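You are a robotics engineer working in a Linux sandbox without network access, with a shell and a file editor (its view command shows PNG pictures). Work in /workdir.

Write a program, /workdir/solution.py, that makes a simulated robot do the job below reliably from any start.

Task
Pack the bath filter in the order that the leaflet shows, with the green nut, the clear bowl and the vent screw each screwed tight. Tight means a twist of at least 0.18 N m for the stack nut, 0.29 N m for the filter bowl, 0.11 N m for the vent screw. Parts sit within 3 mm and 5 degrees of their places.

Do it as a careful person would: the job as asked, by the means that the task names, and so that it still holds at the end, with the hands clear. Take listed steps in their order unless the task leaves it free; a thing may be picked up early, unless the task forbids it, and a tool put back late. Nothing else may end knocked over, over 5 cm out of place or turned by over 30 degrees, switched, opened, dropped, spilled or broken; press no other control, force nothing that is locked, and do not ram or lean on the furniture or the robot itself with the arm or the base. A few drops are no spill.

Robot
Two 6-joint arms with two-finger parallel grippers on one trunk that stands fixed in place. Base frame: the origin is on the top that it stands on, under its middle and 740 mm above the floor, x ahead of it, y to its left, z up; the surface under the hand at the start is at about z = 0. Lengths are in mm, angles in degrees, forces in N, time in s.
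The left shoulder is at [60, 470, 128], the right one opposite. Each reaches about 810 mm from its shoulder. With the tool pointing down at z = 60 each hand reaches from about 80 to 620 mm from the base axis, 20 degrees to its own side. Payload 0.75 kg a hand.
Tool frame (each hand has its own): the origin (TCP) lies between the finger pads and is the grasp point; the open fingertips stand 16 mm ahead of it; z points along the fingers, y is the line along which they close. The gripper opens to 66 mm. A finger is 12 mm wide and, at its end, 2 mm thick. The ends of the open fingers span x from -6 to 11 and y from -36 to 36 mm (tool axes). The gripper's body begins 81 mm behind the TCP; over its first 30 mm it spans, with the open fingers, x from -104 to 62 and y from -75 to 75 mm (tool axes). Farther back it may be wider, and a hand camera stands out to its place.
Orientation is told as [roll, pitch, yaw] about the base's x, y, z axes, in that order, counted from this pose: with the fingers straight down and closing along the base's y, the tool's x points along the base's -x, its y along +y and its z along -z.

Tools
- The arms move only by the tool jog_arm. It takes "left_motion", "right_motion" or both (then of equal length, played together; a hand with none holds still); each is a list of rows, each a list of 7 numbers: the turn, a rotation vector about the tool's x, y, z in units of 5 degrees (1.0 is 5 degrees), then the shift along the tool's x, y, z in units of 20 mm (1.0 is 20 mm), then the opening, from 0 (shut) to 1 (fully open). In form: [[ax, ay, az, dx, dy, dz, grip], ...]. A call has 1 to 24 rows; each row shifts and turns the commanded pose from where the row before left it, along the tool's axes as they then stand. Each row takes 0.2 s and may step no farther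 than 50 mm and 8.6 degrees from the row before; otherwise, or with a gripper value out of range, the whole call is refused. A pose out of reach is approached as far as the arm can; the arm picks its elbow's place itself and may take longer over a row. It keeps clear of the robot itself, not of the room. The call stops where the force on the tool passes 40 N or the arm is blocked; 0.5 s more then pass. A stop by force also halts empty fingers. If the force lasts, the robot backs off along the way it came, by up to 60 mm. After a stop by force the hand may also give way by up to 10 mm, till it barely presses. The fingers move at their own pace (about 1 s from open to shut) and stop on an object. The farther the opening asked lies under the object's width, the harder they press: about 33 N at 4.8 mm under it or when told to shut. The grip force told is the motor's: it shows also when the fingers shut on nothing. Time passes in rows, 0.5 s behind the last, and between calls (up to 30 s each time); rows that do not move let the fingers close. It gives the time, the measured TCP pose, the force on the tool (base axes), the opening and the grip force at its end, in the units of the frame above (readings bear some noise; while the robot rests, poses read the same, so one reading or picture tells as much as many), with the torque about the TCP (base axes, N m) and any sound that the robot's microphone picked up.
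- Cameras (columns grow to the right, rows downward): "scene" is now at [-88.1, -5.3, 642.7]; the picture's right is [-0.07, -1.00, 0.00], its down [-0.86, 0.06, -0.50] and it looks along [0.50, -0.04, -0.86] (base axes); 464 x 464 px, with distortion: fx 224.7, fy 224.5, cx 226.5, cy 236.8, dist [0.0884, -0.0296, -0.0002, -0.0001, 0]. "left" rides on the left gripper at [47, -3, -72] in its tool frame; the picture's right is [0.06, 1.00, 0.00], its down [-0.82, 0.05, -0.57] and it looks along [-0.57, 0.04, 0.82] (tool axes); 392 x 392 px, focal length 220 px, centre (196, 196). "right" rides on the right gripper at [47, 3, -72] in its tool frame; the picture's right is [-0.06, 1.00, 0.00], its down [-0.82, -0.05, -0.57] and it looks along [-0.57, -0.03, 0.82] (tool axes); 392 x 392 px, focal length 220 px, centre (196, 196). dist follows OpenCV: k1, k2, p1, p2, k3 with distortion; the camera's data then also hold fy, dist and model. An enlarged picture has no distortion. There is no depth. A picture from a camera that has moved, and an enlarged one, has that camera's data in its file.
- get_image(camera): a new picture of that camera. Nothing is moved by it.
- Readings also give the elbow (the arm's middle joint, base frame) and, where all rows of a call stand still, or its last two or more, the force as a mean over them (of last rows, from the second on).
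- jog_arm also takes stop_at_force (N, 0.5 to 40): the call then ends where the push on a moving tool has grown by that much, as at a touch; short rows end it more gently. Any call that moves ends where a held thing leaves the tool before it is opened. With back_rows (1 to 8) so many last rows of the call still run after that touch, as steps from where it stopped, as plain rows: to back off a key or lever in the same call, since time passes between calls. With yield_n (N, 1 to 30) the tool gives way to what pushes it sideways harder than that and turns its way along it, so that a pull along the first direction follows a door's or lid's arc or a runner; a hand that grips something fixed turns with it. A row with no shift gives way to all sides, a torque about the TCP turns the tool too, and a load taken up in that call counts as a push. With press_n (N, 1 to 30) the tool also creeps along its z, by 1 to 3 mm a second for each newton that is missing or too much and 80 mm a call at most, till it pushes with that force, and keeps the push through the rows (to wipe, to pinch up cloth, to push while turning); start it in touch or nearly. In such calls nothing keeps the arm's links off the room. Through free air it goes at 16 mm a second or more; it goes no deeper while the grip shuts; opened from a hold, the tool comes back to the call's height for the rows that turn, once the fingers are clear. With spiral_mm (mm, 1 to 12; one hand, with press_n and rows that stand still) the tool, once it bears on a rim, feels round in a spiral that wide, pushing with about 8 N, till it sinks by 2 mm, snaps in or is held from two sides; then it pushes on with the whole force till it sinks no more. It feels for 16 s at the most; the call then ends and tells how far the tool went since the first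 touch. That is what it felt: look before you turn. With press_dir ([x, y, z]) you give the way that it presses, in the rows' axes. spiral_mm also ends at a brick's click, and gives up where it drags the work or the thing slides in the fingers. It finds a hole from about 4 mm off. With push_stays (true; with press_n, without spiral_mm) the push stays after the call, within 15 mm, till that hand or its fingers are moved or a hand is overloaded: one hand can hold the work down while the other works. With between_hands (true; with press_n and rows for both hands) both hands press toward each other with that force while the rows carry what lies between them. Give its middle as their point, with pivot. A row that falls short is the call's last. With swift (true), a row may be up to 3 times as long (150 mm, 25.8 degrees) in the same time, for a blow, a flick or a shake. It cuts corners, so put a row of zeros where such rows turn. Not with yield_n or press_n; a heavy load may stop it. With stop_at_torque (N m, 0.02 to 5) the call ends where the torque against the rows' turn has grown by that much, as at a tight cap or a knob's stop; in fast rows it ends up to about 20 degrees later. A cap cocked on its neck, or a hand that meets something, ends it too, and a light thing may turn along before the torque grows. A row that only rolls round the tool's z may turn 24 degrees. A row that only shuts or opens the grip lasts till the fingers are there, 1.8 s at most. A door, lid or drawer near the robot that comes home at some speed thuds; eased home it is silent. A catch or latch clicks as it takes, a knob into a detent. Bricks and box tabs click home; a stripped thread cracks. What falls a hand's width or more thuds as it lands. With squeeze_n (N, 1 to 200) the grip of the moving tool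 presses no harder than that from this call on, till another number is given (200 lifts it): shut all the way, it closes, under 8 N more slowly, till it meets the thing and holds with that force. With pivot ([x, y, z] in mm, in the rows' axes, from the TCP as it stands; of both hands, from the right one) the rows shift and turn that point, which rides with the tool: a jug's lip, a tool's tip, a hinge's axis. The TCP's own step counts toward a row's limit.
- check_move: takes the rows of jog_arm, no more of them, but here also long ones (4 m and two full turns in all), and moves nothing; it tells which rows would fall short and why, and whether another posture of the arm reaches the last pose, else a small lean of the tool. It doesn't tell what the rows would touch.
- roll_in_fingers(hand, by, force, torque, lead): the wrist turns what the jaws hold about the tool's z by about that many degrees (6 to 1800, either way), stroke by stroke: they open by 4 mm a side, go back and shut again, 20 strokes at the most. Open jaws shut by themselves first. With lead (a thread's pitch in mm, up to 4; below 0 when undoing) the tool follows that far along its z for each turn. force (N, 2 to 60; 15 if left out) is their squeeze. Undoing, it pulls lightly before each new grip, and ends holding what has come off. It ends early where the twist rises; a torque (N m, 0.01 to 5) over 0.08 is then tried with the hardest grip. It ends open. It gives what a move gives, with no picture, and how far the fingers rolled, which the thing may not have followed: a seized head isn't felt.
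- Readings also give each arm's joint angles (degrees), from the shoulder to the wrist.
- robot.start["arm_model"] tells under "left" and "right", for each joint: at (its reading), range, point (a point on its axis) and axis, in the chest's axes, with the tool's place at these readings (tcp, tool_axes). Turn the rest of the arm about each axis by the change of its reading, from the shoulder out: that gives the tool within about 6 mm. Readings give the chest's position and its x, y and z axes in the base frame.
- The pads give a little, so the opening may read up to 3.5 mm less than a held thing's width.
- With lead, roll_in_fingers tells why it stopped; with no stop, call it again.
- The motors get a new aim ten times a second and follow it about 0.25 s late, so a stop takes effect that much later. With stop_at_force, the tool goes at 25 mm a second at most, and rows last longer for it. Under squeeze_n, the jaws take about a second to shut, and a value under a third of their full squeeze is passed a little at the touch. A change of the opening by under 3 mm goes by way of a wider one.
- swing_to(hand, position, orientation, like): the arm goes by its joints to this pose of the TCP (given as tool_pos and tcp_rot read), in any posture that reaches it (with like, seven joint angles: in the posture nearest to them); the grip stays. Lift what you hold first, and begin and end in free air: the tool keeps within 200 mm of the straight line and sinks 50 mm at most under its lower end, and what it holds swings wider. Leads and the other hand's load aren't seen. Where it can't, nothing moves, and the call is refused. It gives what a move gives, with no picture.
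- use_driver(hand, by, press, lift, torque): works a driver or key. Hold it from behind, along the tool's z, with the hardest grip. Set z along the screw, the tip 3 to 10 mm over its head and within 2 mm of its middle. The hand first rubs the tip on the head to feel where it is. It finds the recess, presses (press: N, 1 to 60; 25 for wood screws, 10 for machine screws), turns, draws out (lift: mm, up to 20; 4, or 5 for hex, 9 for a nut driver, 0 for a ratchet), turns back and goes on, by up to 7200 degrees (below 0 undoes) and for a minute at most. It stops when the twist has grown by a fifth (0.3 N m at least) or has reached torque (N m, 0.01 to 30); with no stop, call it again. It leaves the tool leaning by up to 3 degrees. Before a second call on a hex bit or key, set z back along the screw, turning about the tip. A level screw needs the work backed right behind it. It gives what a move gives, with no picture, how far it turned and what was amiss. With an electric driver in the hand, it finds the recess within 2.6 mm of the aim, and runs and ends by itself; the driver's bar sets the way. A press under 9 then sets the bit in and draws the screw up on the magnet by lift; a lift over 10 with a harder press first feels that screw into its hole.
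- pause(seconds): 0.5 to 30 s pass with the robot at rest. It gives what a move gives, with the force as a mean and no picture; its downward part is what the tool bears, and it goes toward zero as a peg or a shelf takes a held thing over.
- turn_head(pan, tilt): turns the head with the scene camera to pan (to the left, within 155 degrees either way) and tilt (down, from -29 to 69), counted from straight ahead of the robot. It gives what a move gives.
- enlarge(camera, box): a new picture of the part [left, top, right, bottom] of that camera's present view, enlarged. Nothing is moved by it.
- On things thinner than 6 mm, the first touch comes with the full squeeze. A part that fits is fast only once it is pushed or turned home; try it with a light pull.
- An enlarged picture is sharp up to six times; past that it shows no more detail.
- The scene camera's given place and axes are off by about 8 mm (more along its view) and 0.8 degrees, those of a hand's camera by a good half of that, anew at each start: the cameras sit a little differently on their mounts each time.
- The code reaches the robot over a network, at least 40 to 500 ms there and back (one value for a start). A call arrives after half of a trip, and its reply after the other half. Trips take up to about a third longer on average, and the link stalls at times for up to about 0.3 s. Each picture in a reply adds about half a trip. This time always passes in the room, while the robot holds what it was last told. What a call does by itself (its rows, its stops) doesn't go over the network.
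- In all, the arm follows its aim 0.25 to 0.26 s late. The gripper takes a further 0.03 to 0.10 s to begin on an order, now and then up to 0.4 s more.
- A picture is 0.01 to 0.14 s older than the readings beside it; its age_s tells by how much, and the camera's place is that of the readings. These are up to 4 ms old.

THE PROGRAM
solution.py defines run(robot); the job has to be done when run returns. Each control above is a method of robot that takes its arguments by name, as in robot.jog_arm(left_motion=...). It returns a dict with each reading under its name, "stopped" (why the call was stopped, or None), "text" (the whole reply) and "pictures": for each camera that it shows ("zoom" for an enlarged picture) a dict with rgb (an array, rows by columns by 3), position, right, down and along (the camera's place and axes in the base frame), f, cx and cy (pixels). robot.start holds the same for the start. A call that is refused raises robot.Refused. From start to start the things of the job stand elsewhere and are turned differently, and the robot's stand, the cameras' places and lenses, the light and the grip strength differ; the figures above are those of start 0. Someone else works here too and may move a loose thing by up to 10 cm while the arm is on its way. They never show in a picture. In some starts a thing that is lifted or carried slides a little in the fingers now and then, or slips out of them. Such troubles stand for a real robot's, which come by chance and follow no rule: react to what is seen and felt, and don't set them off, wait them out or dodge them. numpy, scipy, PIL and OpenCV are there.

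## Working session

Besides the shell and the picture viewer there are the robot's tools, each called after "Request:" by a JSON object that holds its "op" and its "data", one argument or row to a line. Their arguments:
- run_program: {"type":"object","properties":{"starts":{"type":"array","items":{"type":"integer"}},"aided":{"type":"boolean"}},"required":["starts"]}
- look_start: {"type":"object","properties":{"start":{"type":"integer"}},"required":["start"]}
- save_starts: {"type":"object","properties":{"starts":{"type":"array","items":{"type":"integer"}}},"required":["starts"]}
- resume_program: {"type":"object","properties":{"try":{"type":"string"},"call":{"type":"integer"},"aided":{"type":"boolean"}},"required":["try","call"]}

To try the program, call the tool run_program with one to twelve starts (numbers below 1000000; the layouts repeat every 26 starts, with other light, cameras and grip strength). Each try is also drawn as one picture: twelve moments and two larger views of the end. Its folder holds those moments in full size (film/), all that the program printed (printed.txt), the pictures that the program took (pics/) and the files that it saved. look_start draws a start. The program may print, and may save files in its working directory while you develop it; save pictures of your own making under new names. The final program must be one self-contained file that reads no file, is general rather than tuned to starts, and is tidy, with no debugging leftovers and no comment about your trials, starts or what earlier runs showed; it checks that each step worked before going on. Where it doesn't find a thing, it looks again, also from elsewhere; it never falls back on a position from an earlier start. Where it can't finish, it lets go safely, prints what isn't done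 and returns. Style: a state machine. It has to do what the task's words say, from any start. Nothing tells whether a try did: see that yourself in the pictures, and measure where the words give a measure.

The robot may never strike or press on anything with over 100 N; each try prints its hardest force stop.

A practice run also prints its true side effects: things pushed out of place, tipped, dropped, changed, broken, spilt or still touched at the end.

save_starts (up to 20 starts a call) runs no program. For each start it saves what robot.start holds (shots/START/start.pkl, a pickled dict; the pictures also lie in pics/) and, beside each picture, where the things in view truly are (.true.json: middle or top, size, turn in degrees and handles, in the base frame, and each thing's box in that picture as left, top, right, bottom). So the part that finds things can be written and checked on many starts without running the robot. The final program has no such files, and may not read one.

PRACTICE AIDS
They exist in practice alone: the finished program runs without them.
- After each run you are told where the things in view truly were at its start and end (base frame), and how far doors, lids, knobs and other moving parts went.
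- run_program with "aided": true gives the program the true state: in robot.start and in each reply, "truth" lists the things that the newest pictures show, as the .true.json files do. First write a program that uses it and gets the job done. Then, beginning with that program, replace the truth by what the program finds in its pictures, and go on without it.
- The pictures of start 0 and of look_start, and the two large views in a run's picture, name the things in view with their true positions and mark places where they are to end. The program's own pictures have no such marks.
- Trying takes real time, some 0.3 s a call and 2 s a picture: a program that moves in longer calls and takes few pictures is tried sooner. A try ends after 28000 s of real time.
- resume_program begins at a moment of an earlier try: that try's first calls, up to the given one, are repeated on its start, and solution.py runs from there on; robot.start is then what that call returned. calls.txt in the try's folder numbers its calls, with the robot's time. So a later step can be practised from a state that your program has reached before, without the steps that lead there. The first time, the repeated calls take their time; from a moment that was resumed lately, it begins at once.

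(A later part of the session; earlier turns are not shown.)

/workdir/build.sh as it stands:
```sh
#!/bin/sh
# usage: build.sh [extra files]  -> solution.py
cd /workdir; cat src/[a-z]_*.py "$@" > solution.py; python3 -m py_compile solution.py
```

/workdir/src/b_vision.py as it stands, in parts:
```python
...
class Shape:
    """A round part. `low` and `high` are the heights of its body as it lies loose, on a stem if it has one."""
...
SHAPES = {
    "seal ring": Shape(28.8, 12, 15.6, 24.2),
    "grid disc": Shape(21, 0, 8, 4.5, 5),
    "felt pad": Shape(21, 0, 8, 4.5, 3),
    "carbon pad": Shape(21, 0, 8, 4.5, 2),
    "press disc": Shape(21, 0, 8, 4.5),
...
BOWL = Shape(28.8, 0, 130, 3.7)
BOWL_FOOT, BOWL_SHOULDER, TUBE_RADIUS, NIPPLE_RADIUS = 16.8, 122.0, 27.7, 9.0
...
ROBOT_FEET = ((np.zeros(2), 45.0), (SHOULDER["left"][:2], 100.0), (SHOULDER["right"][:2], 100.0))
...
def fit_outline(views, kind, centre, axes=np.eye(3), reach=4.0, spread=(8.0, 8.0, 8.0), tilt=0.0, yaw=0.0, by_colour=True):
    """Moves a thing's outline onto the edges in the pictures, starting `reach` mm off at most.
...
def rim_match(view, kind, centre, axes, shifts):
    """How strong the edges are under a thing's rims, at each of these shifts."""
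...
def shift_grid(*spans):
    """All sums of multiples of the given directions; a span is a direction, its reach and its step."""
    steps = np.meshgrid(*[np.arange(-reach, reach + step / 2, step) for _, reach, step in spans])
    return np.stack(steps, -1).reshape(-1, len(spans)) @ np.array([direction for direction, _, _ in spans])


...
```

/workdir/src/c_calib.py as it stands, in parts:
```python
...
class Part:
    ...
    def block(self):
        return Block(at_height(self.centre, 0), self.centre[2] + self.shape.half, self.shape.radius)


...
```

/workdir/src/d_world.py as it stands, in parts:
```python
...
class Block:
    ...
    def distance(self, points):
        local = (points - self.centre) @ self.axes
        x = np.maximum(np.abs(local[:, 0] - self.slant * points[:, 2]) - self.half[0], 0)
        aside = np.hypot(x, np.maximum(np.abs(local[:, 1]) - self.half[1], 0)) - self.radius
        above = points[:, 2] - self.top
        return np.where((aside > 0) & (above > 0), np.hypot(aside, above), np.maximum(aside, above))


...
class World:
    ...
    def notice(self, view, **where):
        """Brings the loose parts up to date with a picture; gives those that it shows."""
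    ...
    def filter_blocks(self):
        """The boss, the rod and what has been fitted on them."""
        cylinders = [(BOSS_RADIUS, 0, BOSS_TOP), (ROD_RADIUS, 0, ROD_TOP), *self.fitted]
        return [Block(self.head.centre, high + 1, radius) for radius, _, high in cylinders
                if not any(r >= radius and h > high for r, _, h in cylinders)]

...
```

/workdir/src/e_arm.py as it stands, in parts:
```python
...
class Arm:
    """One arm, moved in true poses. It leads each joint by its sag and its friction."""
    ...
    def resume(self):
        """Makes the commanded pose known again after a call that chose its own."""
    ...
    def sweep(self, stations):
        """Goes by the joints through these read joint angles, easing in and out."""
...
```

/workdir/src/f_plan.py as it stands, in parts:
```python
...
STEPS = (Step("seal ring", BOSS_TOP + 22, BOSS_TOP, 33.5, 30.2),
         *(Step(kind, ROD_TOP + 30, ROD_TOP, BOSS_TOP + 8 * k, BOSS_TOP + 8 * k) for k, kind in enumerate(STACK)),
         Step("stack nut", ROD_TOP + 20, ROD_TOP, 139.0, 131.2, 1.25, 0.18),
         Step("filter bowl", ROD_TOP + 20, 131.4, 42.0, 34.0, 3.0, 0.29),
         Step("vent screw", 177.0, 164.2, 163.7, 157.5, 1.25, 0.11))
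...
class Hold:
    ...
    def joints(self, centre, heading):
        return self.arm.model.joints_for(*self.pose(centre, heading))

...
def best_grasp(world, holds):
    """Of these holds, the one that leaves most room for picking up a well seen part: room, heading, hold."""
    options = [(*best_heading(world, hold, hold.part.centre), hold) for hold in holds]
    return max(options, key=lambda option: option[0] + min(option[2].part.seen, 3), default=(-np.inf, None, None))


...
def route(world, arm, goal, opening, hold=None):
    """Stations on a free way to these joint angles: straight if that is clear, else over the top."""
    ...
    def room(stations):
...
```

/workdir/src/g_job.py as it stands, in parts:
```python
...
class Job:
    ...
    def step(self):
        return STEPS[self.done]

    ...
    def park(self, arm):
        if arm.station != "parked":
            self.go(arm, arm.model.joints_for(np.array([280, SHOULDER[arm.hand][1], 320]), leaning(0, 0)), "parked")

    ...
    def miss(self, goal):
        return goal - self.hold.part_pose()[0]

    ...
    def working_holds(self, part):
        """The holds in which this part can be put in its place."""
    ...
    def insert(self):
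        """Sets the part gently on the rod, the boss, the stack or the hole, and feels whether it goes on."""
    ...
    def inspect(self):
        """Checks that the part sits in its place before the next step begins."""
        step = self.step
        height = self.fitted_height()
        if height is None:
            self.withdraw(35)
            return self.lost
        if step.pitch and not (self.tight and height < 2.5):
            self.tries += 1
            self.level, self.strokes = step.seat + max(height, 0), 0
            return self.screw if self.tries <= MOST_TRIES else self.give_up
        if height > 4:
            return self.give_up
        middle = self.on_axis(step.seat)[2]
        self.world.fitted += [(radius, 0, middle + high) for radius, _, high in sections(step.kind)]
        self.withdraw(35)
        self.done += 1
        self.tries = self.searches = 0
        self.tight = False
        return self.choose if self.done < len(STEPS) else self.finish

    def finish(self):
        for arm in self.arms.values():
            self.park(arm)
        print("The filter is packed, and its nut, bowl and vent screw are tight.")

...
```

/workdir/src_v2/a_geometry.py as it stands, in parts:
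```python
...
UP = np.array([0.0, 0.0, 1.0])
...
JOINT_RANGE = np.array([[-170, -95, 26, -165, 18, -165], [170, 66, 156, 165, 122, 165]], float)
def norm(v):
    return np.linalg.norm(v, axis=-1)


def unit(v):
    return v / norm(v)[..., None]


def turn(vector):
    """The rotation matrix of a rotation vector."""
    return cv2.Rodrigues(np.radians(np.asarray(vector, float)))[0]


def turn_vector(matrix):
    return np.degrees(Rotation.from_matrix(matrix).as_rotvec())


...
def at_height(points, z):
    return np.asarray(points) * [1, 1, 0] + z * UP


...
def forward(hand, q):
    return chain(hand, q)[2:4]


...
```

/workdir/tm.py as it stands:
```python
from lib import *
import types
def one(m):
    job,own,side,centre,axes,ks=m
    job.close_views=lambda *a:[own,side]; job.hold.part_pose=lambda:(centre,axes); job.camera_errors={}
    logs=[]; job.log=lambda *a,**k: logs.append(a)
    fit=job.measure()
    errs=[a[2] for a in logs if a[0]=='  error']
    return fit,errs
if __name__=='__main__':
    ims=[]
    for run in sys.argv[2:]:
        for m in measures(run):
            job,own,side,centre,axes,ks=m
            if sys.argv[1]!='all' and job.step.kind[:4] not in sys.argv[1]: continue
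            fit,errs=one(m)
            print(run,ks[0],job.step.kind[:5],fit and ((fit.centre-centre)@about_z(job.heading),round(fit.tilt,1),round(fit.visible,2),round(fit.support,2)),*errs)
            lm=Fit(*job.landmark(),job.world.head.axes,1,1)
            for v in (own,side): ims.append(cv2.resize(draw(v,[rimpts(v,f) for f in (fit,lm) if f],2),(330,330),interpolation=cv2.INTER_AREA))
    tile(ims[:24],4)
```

View /workdir/v/a.png

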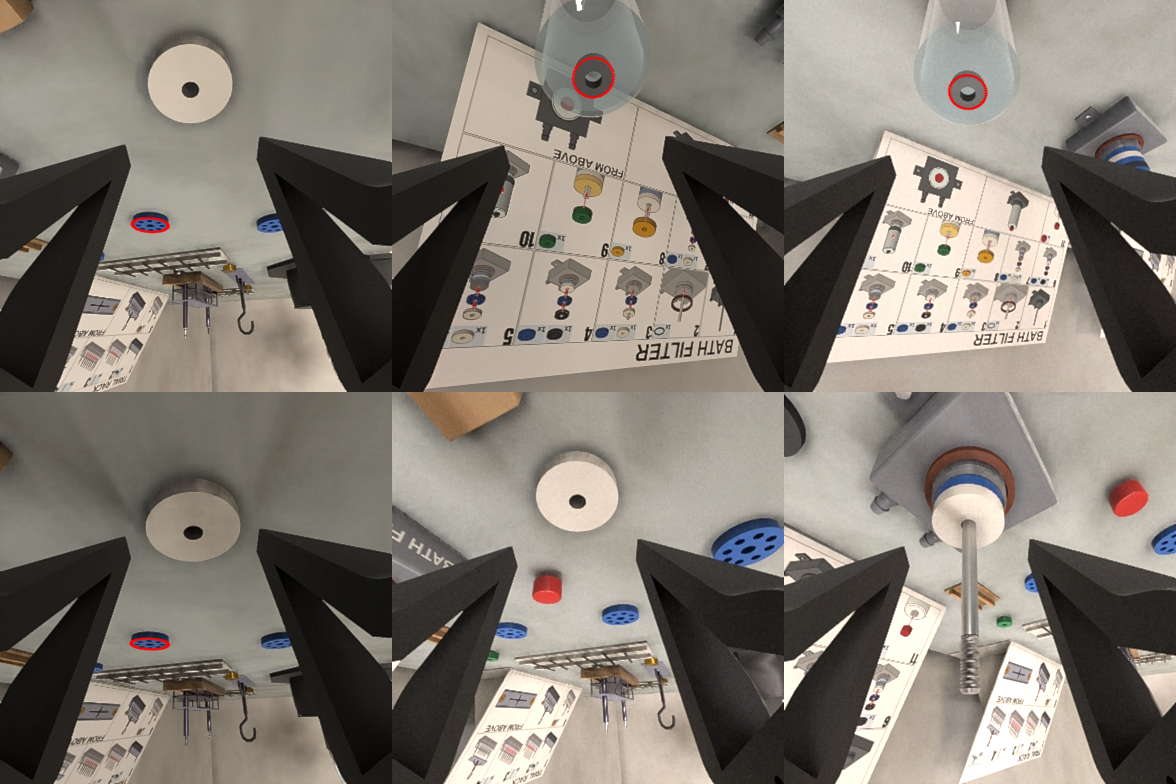

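```bash
cd /workdir; cp -r src src_v3; cat ed.py; cat > e40.py <<'EOF'
from ed import *
import re
def edit(name, pairs):
    p=f'/workdir/src/{name}.py'; s=open(p).read()
    for a,b in pairs:
        assert s.count(a)==1,(name,s.count(a),a)
        s=s.replace(a,b)
    open(p,'w').write(s)
EOF
python3 - <<'EOF'
import sys; sys.path.insert(0,'/workdir')
from e40 import edit
edit('b_vision',[
('''"carbon pad": lambda: (1 - np.maximum(np.maximum(r, g), b)) / 0.6,''','''"carbon pad": lambda: (1 - np.maximum(np.maximum(r, g), b) - 2 * np.maximum(b - r - 0.12, 0)) / 0.6,'''),
('''Shape(11.9, 7, 21, 0, stem=4.0)''','''Shape(11.9, 7, 21, 0, stem=3.7)'''),
('''        outline += ends[np.abs(ends.outward @ unit(at_height(eye, 0))) > 0.2]
''','''        front = ends.outward @ unit(at_height(eye, 0))
        if radius != TUBE_RADIUS:
            outline += ends[(front if kind == "filter bowl" and radius == BOWL.radius else np.abs(front)) > 0.2]
'''),
('''    options = []
    for swing in np.arange(-most_swing, most_swing + 1, 3.0):
        frame = turn(swing * pinch) @ axes
        match = rim_match(own, kind, centre, frame, shifts)
        options.append((match.max(), centre + shifts[match.argmax()], frame))
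    _, centre, axes = max(options, key=lambda option: option[0])
    fit = fit_outline([own], kind, centre, axes, reach=1.5, spread=(2.0, 2.0, 2.0), tilt=4.0, by_colour=False)
    if fit is None:
        return None
    steps = shift_grid((np.array([1.0, 0]), 8, 0.5), (np.array([0, 1.0]), 3.5, 0.5))
    ray = unit(fit.centre - own.eye)
    deeper, higher = steps[rim_match(side, kind, fit.centre, fit.axes, steps @ [ray, UP]).argmax()]
    side.eye = side.eye - higher * UP
    return fit_outline([own, side], kind, fit.centre + deeper * ray, fit.axes, 1.2, (3.0, 3.0, 3.0), 4.0, by_colour=False)
''','''    steps = shift_grid((np.array([1.0, 0]), 8, 0.5), (np.array([0, 1.0]), 3.5, 0.5))
    options = []
    for swing in np.arange(-most_swing, most_swing + 1, 3.0):
        frame = turn(swing * pinch) @ axes
        match = rim_match(own, kind, centre, frame, shifts) - 0.002 * norm(shifts)
        fit = fit_outline([own], kind, centre + shifts[match.argmax()], frame, 1.5, (2.0, 2.0, 2.0), by_colour=False)
        if fit:
            ray = unit(fit.centre - own.eye)
            beside = rim_match(side, kind, fit.centre, frame, steps @ [ray, UP]) - 0.002 * norm(steps)
            deeper, higher = steps[beside.argmax()]
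            options.append((match.max() + beside.max() - 0.002 * abs(swing), fit.centre + deeper * ray, frame, higher))
    if not options:
        return None
    _, centre, axes, higher = max(options, key=lambda option: option[0])
    side.eye = side.eye - higher * UP
    return fit_outline([own, side], kind, centre, axes, 1.2, (3.0, 3.0, 3.0), 4.0, by_colour=False)
'''),
])
EOF
cp -r src src_tmp; rm -r src; cp -r src_v3 src; python3 tm.py all 034_start5 034_start6 034_start1 | sed 's/np.float64//g; s/array//' | cut -c1-75 > /tmp/a; rm -r src; mv src_tmp src;  time python3 tm.py all 034_start5 034_start6 034_start1 | sed 's/np.float64//g; s/array//' | cut -c19-150 > /tmp/b; paste /tmp/a /tmp/b | cut -c5-210
```

```text
def rd(f): return open('/workdir/src/'+f).read()
def wr(f,s): open('/workdir/src/'+f,'w').write(s)
def sub(f,a,b,c=1):
    s=rd(f); assert a in s,(f,a); wr(f,s.replace(a,b,c))
def span(f,a,b,new):
    s=rd(f); i=s.index(a); j=s.index(b,i) if b else len(s); wr(f,s[:i]+new+s[j:])
start5 3 seal  (([-0.6 , -1.12,  0.89]), (1.0), 0.77, (0.5)) [-0.69 -0.	 (([-0.97, -0.91,  1.25]), (0.8), 0.77, (0.65)) [-0.69 -0.41 -0.43] [-0.75  0.54 -0.18]
start5 9 grid  (([ 0.27, -0.41, -0.8 ]), (0.6), 0.72, (0.56)) [ 0.14 -0	 (([ 0.38, -0.47, -1.11]), (0.5), 0.73, (0.62)) [ 0.14 -0.11 -0.94] [-0.7  -0.4  -0.84]
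start5 15 felt  (([ 3.14, -0.19, -0.91]), (0.9), 0.69, (0.85)) [-0.11  	  (([ 3.2 , -0.22, -1.09]), (1.5), 0.7, (0.66)) [-0.11  0.09 -1.18] [-1.02 -0.59 -0.63]
start5 20 grid  (([-0.04, -0.02,  1.08]), (1.1), 0.67, (0.68)) [-0.22  	  (([-0.03, -0.02,  1.07]), (1.1), 0.67, (0.63)) [-0.22  0.17 -1.14] [-0.89 -0.52 -0.71]
start5 25 carbo (([ 3.6 , -0.28, -2.36]), (0.3), 0.71, (0.71)) [-0.05  	o (([ 3.61, -0.28, -2.37]), (0.3), 0.71, (0.7)) [-0.05  0.04 -0.36] [-0.87 -0.51 -0.67]
start5 30 grid  (([ 3.04, -0.34, -1.73]), (0.5), 0.7, (0.57)) [ 0.07 -0	  (([ 3.29, -0.39, -2.29]), (0.6), 0.7, (0.62)) [ 0.07 -0.06 -0.86] [-0.7  -0.41 -0.63]
start5 35 felt  (([-1.6 , -0.57,  1.05]), (0.2), 0.69, (0.86)) [ 0.3  -	  (([-1.48, -0.61,  0.82]), (0.5), 0.7, (0.75)) [ 0.3  -0.24  0.19] [-0.87 -0.5  -0.6 ]
start5 40 grid  (([-1.63,  0.09,  1.42]), (0.3), 0.69, (0.64)) [ 0.01  	  (([-1.24,  0.11,  1.08]), (0.3), 0.7, (0.65)) [ 0.01  0.01 -1.43] [-0.29  0.22 -0.06]
start5 49 carbo (([ 3.92, -0.29, -1.3 ]), (0.8), 0.69, (0.64)) [-0.02  	o (([ 4.74, -0.42, -2.06]), (0.2), 0.7, (0.71)) [-0.02  0.02  0.34] [-0.81 -0.48 -0.82]
start5 54 grid  (([ 1.24, -0.57,  1.31]), (1.6), 0.69, (0.57)) [ 0.22 -	  (([ 1.24, -0.57,  1.31]), (1.6), 0.69, (0.56)) [ 0.22 -0.18  0.2 ] [-1.03 -0.6  -0.75]
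start5 59 felt  (([ 2.11, -0.73,  0.31]), (1.5), 0.67, (0.82)) [ 0.18 -	  (([ 2.11, -0.73,  0.31]), (1.5), 0.67, (0.82)) [ 0.18 -0.15 -0.06] [-0.78 -0.45 -0.64]
start5 64 press (([ 2.26, -0.23,  1.36]), (1.1), 0.66, (0.59)) [-0.03  	s (([ 2.63, -0.36,  0.46]), (1.3), 0.67, (0.62)) [-0.03  0.02 -0.14] [-0.9  -0.52 -0.78]
start5 69 stack (([0.19, 0.35, 2.43]), (1.1), 0.62, (0.55)) [-0.44  0.3	k (([0.52, 0.23, 0.6 ]), (0.6), 0.65, (0.66)) [-0.44  0.38 -0.73] [-0.73 -0.42 -0.8 ]
start5 76 filte (([ 0.1 , -0.69,  2.95]), (0.3), 0.6, (0.45)) None [-0.	e (([-0.71, -0.12, -1.69]), (2.0), 0.58, (0.47)) None [-0.7  -0.42 -0.13]
start5 82 vent  (([-2.62,  0.09,  3.76]), (18.8), 0.57, (0.44)) None No	  (([ 0.82, -0.41, -1.93]), (1.6), 0.68, (0.67)) None None
start6 3 seal  (([ 0.01, -0.37,  2.92]), (0.6), 0.76, (0.6)) [-0.33 -0.	 (([ 0.01, -0.37,  2.92]), (0.6), 0.76, (0.6)) [-0.33 -0.26 -0.07] [-0.59  0.39  0.36]
start6 5 seal  (([ 0.04,  0.24, -0.03]), (1.0), 0.76, (0.59)) [-0.13 -0	 (([ 0.34,  0.1 , -0.41]), (0.9), 0.76, (0.48)) [-0.13 -0.1  -0.04] [-0.71  0.48  0.61]
start6 11 grid  (([-0.4 ,  0.44, -0.26]), (0.8), 0.74, (0.58)) [ 0.24 -	  (([-0.44,  0.45, -0.24]), (0.8), 0.74, (0.59)) [ 0.24 -0.2   0.12] [-0.2  -0.13  1.92]
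start6 16 felt  (([-0.67,  0.32, -0.37]), (0.3), 0.71, (0.87)) [ 0.24 -	  (([-0.82,  0.34, -0.05]), (0.2), 0.7, (0.94)) [ 0.24 -0.2   0.44] [-0.19 -0.13  1.91]
start6 21 grid  (([ 0.06,  0.43, -0.51]), (0.3), 0.74, (0.73)) [ 0.22 -	  (([-0.24,  0.49, -0.15]), (0.1), 0.73, (0.82)) [ 0.22 -0.18  0.04] [-0.38 -0.25  1.97]
start6 26 carbo (([0.07, 0.4 , 0.66]), (1.5), 0.68, (0.63)) [ 0.37 -0.3	o (([0.08, 0.4 , 0.66]), (1.5), 0.68, (0.62)) [ 0.37 -0.3   0.55] [-0.14 -0.1   2.25]
start6 31 grid  (([ 1.89,  0.06, -0.65]), (0.4), 0.69, (0.8)) [-0.07 -0	  (([ 1.8 ,  0.15, -0.62]), (1.8), 0.69, (0.55)) [-0.07 -0.05 -0.71] [-0.41  0.27  0.12]
start6 36 felt  (([-0.02,  0.28,  0.4 ]), (0.8), 0.73, (0.66)) [ 0.14  	  (([-0.01,  0.27,  0.4 ]), (0.8), 0.72, (0.66)) [ 0.14  0.11 -0.25] [-0.42  0.29 -0.02]
start6 41 grid  (([-2.68, -0.09,  0.45]), (0.9), 0.7, (0.72)) [ 0.12  0	  (([-2.18,  0.05, -0.23]), (0.3), 0.72, (0.79)) [ 0.12  0.09 -0.77] [-0.46  0.3   0.01]
start6 46 carbo (([0.03, 0.51, 0.68]), (3.9), 0.67, (0.67)) [ 0.27 -0.2	o (([0.06, 0.46, 0.5 ]), (4.2), 0.67, (0.82)) [ 0.27 -0.22  1.15] [-0.19 -0.13  0.16]
start6 51 grid  (([-0.27,  0.24, -1.02]), (0.9), 0.74, (0.64)) [ 0.13  	  (([-0.26,  0.24, -1.02]), (0.9), 0.74, (0.64)) [ 0.13  0.11 -0.41] [-0.39  0.26  0.03]
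start6 56 felt  (([ 0.35,  0.01, -0.37]), (1.2), 0.69, (0.66)) [ 0.51 -	  (([ 0.26,  0.04, -0.18]), (0.4), 0.69, (0.93)) [ 0.51 -0.42  0.3 ] [-0.3  -0.2   1.99]
start6 61 press (([1.05, 0.47, 0.52]), (1.1), 0.67, (0.63)) [ 0.38 -0.3	s (([1.02, 0.38, 0.42]), (0.2), 0.68, (0.71)) [ 0.38 -0.32  0.54] [-0.21 -0.14 -0.02]
start6 68 stack (([0.53, 0.47, 0.52]), (0.7), 0.66, (0.77)) [ 0.09 -0.0	k (([0.12, 0.48, 1.37]), (1.0), 0.63, (0.74)) [ 0.09 -0.09  0.03] [-0.38 -0.26  2.01]
start6 70 stack (([0.99, 0.27, 0.55]), (5.0), 0.63, (0.76)) [ 0.04 -0.0	k (([0.99, 0.26, 0.56]), (4.9), 0.62, (0.76)) [ 0.04 -0.04  0.36] [-0.38 -0.25  2.04]
start6 74 stack (([0.91, 0.57, 0.23]), (0.9), 0.58, (0.86)) [ 0.1  -0.1	k (([0.91, 0.57, 0.23]), (0.9), 0.58, (0.86)) [ 0.1  -0.1   0.55] [-0.66 -0.43  1.73]
start6 81 filte (([0.15, 0.65, 0.83]), (0.3), 0.61, (0.59)) None [-0.11	e (([0.24, 0.57, 0.43]), (1.4), 0.57, (0.53)) None [-0.11 -0.07 -0.4 ]
start1 3 seal  (([ 5.07, -0.05, -1.19]), (1.4), 0.83, (0.64)) [ 0.39 -0	 (([ 4.82, -0.15, -0.88]), (1.5), 0.82, (0.75)) [ 0.39 -0.36 -0.21] [-0.37 -0.15 -0.36]
start1 9 grid  (([ 0.94,  0.97, -0.4 ]), (0.6), 0.78, (0.69)) [-0.44  0	 (([ 0.98,  1.06, -0.22]), (0.5), 0.77, (0.6)) [-0.44  0.41  0.35] [-0.07 -0.03  2.08]
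start1 14 felt  (([-2.36,  0.41,  0.78]), (0.9), 0.71, (0.74)) [-0.17  	  (([-2.36,  0.41,  0.78]), (0.9), 0.71, (0.74)) [-0.17  0.16  0.71] [-0.13 -0.05  0.21]
start1 19 grid  (([0.09, 0.65, 0.91]), (0.6), 0.69, (0.73)) [-0.33  0.3	  (([0.07, 0.59, 0.83]), (1.5), 0.69, (0.63)) [-0.33  0.31  0.43] [-0.14 -0.06  0.17]
start1 24 carbo (([0.35, 0.85, 0.59]), (0.9), 0.69, (0.73)) [-0.28  0.2	o (([0.87, 0.82, 0.12]), (0.8), 0.7, (0.79)) [-0.28  0.26  0.6 ] [0.07 0.03 1.77]
start1 29 grid  (([-3.13,  0.85,  0.9 ]), (1.1), 0.71, (0.67)) [-0.36  	  (([-3.04,  0.87,  0.73]), (1.6), 0.72, (0.58)) [-0.36  0.34  1.33] [0.02 0.01 1.92]
real	0m21.582s
user	0m20.856s
sys	0m0.248s
```

```bash
cd /workdir; python3 - <<'EOF'
import sys; sys.path.insert(0,'/workdir')
from e40 import edit
edit('b_vision',[("for swing in np.arange(-most_swing, most_swing + 1, 3.0):","for swing in np.linspace(-most_swing, most_swing, 15):")])
EOF
python3 tm.py filt,vent 034_start5 034_start6
```

```text
034_start5 76 filte (array([-0.45, -0.1 ,  3.06]), np.float64(1.4), 0.54, np.float64(0.5)) None [-0.7  -0.42 -0.13]
034_start5 82 vent  (array([ 0.82, -0.41, -1.93]), np.float64(1.6), 0.68, np.float64(0.67)) None None
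034_start6 81 filte (array([0.24, 0.57, 0.43]), np.float64(1.4), 0.57, np.float64(0.53)) None [-0.11 -0.07 -0.4 ]
```

View /workdir/v/a.png

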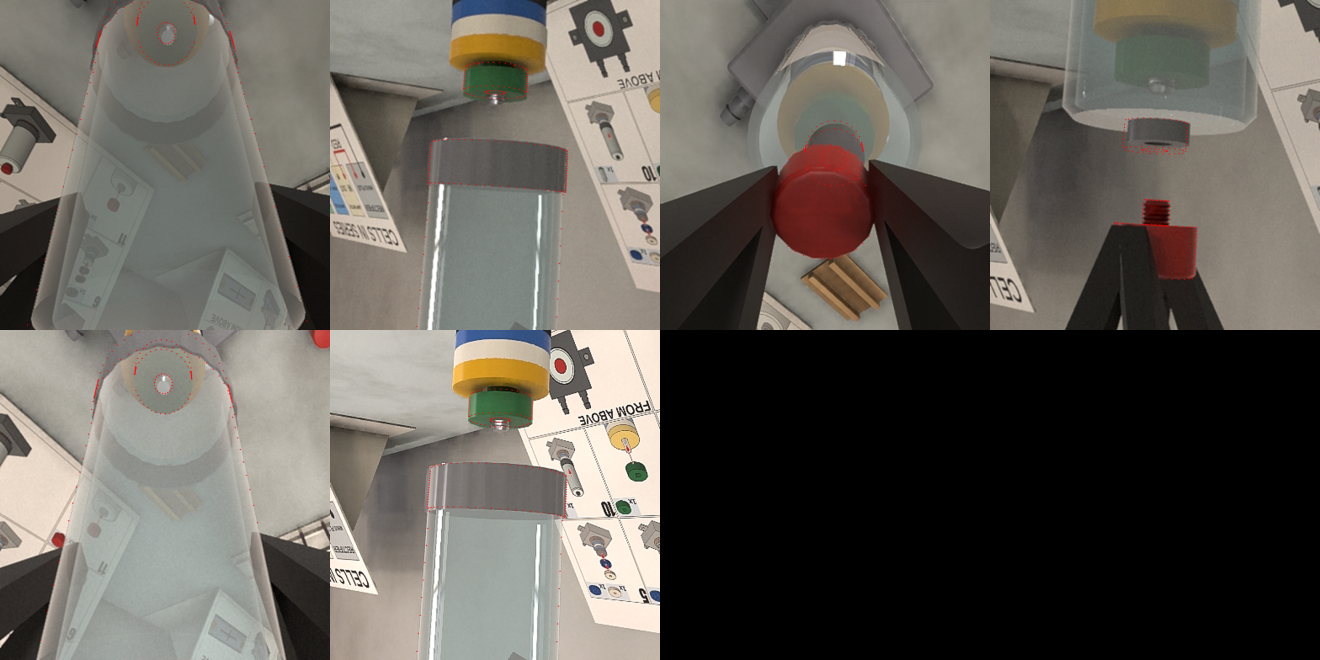

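```bash
cd /workdir; python3 - <<'EOF'
import sys; sys.path.insert(0,'/workdir')
from e40 import edit
edit('e_arm',[
('''    def send(self, rows, **options):''','''    def allows(self, stations):
        """Whether the robot, which keeps clear of itself, would go on through these read joint angles."""
        if self.command is None:
            self.resume()
        poses = [self.command] + [forward(self.hand, q) for q in [*np.linspace(self.q, stations[0], 7)[1:], *stations[1:]]]
        rows = [np.r_[turn_vector(axes0.T @ axes) / 5, (p - p0) @ axes0 / 20, self.grip].tolist()
                for (p0, axes0), (p, axes) in zip(poses, poses[1:])]
        return "fall short" not in self.robot.check_move(**{self.hand + "_motion": rows})["text"]

    def send(self, rows, **options):'''),
])
edit('f_plan',[
('''def best_heading(world, hold, centre, enough=8.0):''','''def near_robot(point):
    return any(norm(point[:2] - foot) < 230 for foot, _ in ROBOT_FEET)


def best_heading(world, hold, centre, enough=8.0):'''),
('''    best = -np.inf, None
    for heading, off in headings_about''','''    best = LEAST_ROOM, None
    for heading, off in headings_about'''),
('''            best = max(best, (min(room, enough) - off / 60 - 2 * failed, heading), key=lambda option: option[0])
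    return best
''','''            merit = min(room, enough) - off / 60 - 2 * failed
            above = np.clip(hold.joints(centre + 200 * UP, heading), *JOINT_RANGE)
            if merit > best[0] and (not near_robot(centre) or hold.arm.allows([above, *joints[::-1]])):
                best = merit, heading
    return best
'''),
('''    return max(options, key=lambda option: option[0] + min(option[2].part.seen, 3), default=(-np.inf, None, None))''',
'''    options = [option for option in options if option[1] is not None]
    return max(options, key=lambda option: option[0] + min(option[2].part.seen, 3), default=(LEAST_ROOM, None, None))'''),
('''LOOK_GAP = 35.0
''','''LOOK_GAP = 35.0
# The least room that a grasp is tried with; the fingers may nudge a neighbour.
LEAST_ROOM = -6.0
'''),
('''if room[k] > 10 and norm(grid[k] - part.centre) > 25]''','''if room[k] > 10 and norm(grid[k] - part.centre) > 25 and not near_robot(grid[k])]'''),
])
edit('d_world',[
('''            if min(block.distance(ray).min() for block in self.filter_blocks() + self.leaflets) < 0:
''','''            bowls = [part.block() for part in self.parts if part.kind == "filter bowl"]
            if min(block.distance(ray).min() for block in self.filter_blocks() + self.leaflets + bowls) < 0:
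'''),
])
edit('g_job',[
('''            if not arm.sweep(route(self.world, arm, goal, opening, hold) if self.world else [goal])["stopped"]:
                arm.station = station
                return True
''','''            arm.sweep(route(self.world, arm, goal, opening, hold) if self.world else [goal])
            if np.abs(arm.q - goal).max() < 3:
                arm.station = station
                return True
'''),
('''            if norm(miss[:2]) < tolerance:
                break
''','''            if norm(miss[:2]) < tolerance or norm(miss) > 15:
                break
'''),
('''    def on_axis(self, level):''','''    @property
    def loose_kinds(self):
        return [kind for kind in SHAPES if any(step.kind == kind for step in STEPS[self.done:])]

    def on_axis(self, level):'''),
('''            self.world.notice(view)
''','''            self.world.notice(view, kinds=self.loose_kinds)
'''),
('''self.world.notice(view, around=planned, within=100)''','''self.world.notice(view, kinds=self.loose_kinds, around=planned, within=100)'''),
('''            if error is not None:
                self.camera_errors[view.camera] = error * trust
            view.eye = view.eye + self.camera_errors.get(view.camera, 0)
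''','''            if error is not None:
                self.camera_errors[self.post(view)] = error * trust
            view.eye = view.eye + self.camera_errors.get(self.post(view), 0)
'''),
('''                view.eye = view.eye + self.camera_errors.get(view.camera, 0)
            fit = fit_on''','''                view.eye = view.eye + self.camera_errors.get(self.post(view), 0)
            fit = fit_on'''),
('''    def landmark(self):''','''    def post(self, view):
        """Which camera took the picture, and at which station."""
        return view.camera, self.arms[view.camera].station

    def landmark(self):'''),
('''        self.pokes, self.camera_errors = 0, {}
''','''        self.pokes = 0
'''),
('''        room, self.heading, self.hold = best_grasp(self.world, [hold for part in parts for hold in self.working_holds(part)])
''','''        if any(near_robot(part.centre) for part in parts):
            self.park_both()
        room, self.heading, self.hold = best_grasp(self.world, [hold for part in parts for hold in self.working_holds(part)])
'''),
('''        self.log("choose", self.step.kind, self.hold.arm.hand, self.hold.part.centre, room, self.heading, self.hold.lean, self.aside)
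        if room < -4:
            self.world.parts.remove(self.hold.part)
            return self.search
''','''        if self.hold is None:
            self.world.parts = [part for part in self.world.parts if part not in parts]
            return self.search
        self.log("choose", self.step.kind, self.hold.arm.hand, self.hold.part.centre, room, self.heading, self.hold.lean, self.aside)
'''),
('''    def watch(self, arm):''','''    def park_both(self):
        for arm in self.arms.values():
            self.park(arm)

    def watch(self, arm):'''),
('''        for arm in self.arms.values():
            self.park(arm)
        self.robot.turn_head''','''        self.park_both()
        self.robot.turn_head'''),
('''    def finish(self):
        for arm in self.arms.values():
            self.park(arm)
''','''    def finish(self):
        self.park_both()
'''),
('''        for arm in self.arms.values():
            self.park(arm)
        print("Not done''','''        self.park_both()
        print("Not done'''),
('''        if self.miss(part.centre)[2] < -3.5:
''','''        if self.miss(part.centre)[2] < -3.5 or norm(self.miss(part.centre)[:2]) > 3.5:
'''),
('''rows=3, learn=0)
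            caught''','''rows=3, learn=0, stop_at_force=25)
            caught'''),
('''self.level - step.seat < 1.2 * step.pitch
''','''self.level - step.seat < 1.2 * step.pitch + 2.5
'''),
('''        wanted, twists = 1.4 * needed + 0.14, []
''','''        wanted, twists = 1.3 * needed + 0.12, []
'''),
('''1.5 + wanted / Arm.ROLL_STIFFNESS''','''2 + wanted / Arm.ROLL_STIFFNESS'''),
('''        if fit is None or fit.support < 0.4 or (kind''','''        if fit is None or fit.support < (0.25 if self.tight else 0.4) or (kind'''),
])
EOF
./build.sh devrun.py; python3 chk.py; grep -h "  twist" runs/034*/log.txt | cut -c1-60 | head -40
```

```text
undefined set()
unused ['persistent_id', 'persistent_load']
unknown attrs {'__dict__'}
unused attrs set()
 527  857.4   twist -61.83 0.39 26.90
 528  858.6   twist -60.55 0.33 26.90
 529  859.8   twist -59.04 0.33 26.90
 530  861.0   twist -57.47 0.30 26.90
 531  862.3   twist -55.79 0.30 26.90
 532  863.5   twist -53.82 0.23 26.70
 533  864.7   twist -50.94 0.10 26.40
 534  865.9   twist -46.95 -0.00 25.80
 537  869.2   twist -35.42 0.37 25.00
 538  870.5   twist -34.30 0.38 25.00
 539  871.7   twist -33.25 0.44 25.00
 580  932.8   twist -77.98 0.09 53.40
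 613 1032.3   twist 53.70 0.70 53.60
 709 1247.1   twist 101.19 0.22 22.20
 710 1248.3   twist 103.01 0.26 22.20
 711 1249.5   twist 104.83 0.22 22.20
 712 1250.7   twist 106.14 0.31 22.20
 513  875.5   twist -99.38 0.58 25.50
 554  945.8   twist 43.20 0.08 53.50
 566  975.2   twist -37.55 0.05 53.50
 589 1044.8   twist 56.55 0.71 53.50
```

```bash
cd /workdir; sed -i 's/not (self.tight and height < 2.5)/not (self.tight and height < 4)/' src/g_job.py; ./build.sh devrun.py
```

```text
(no output)
```

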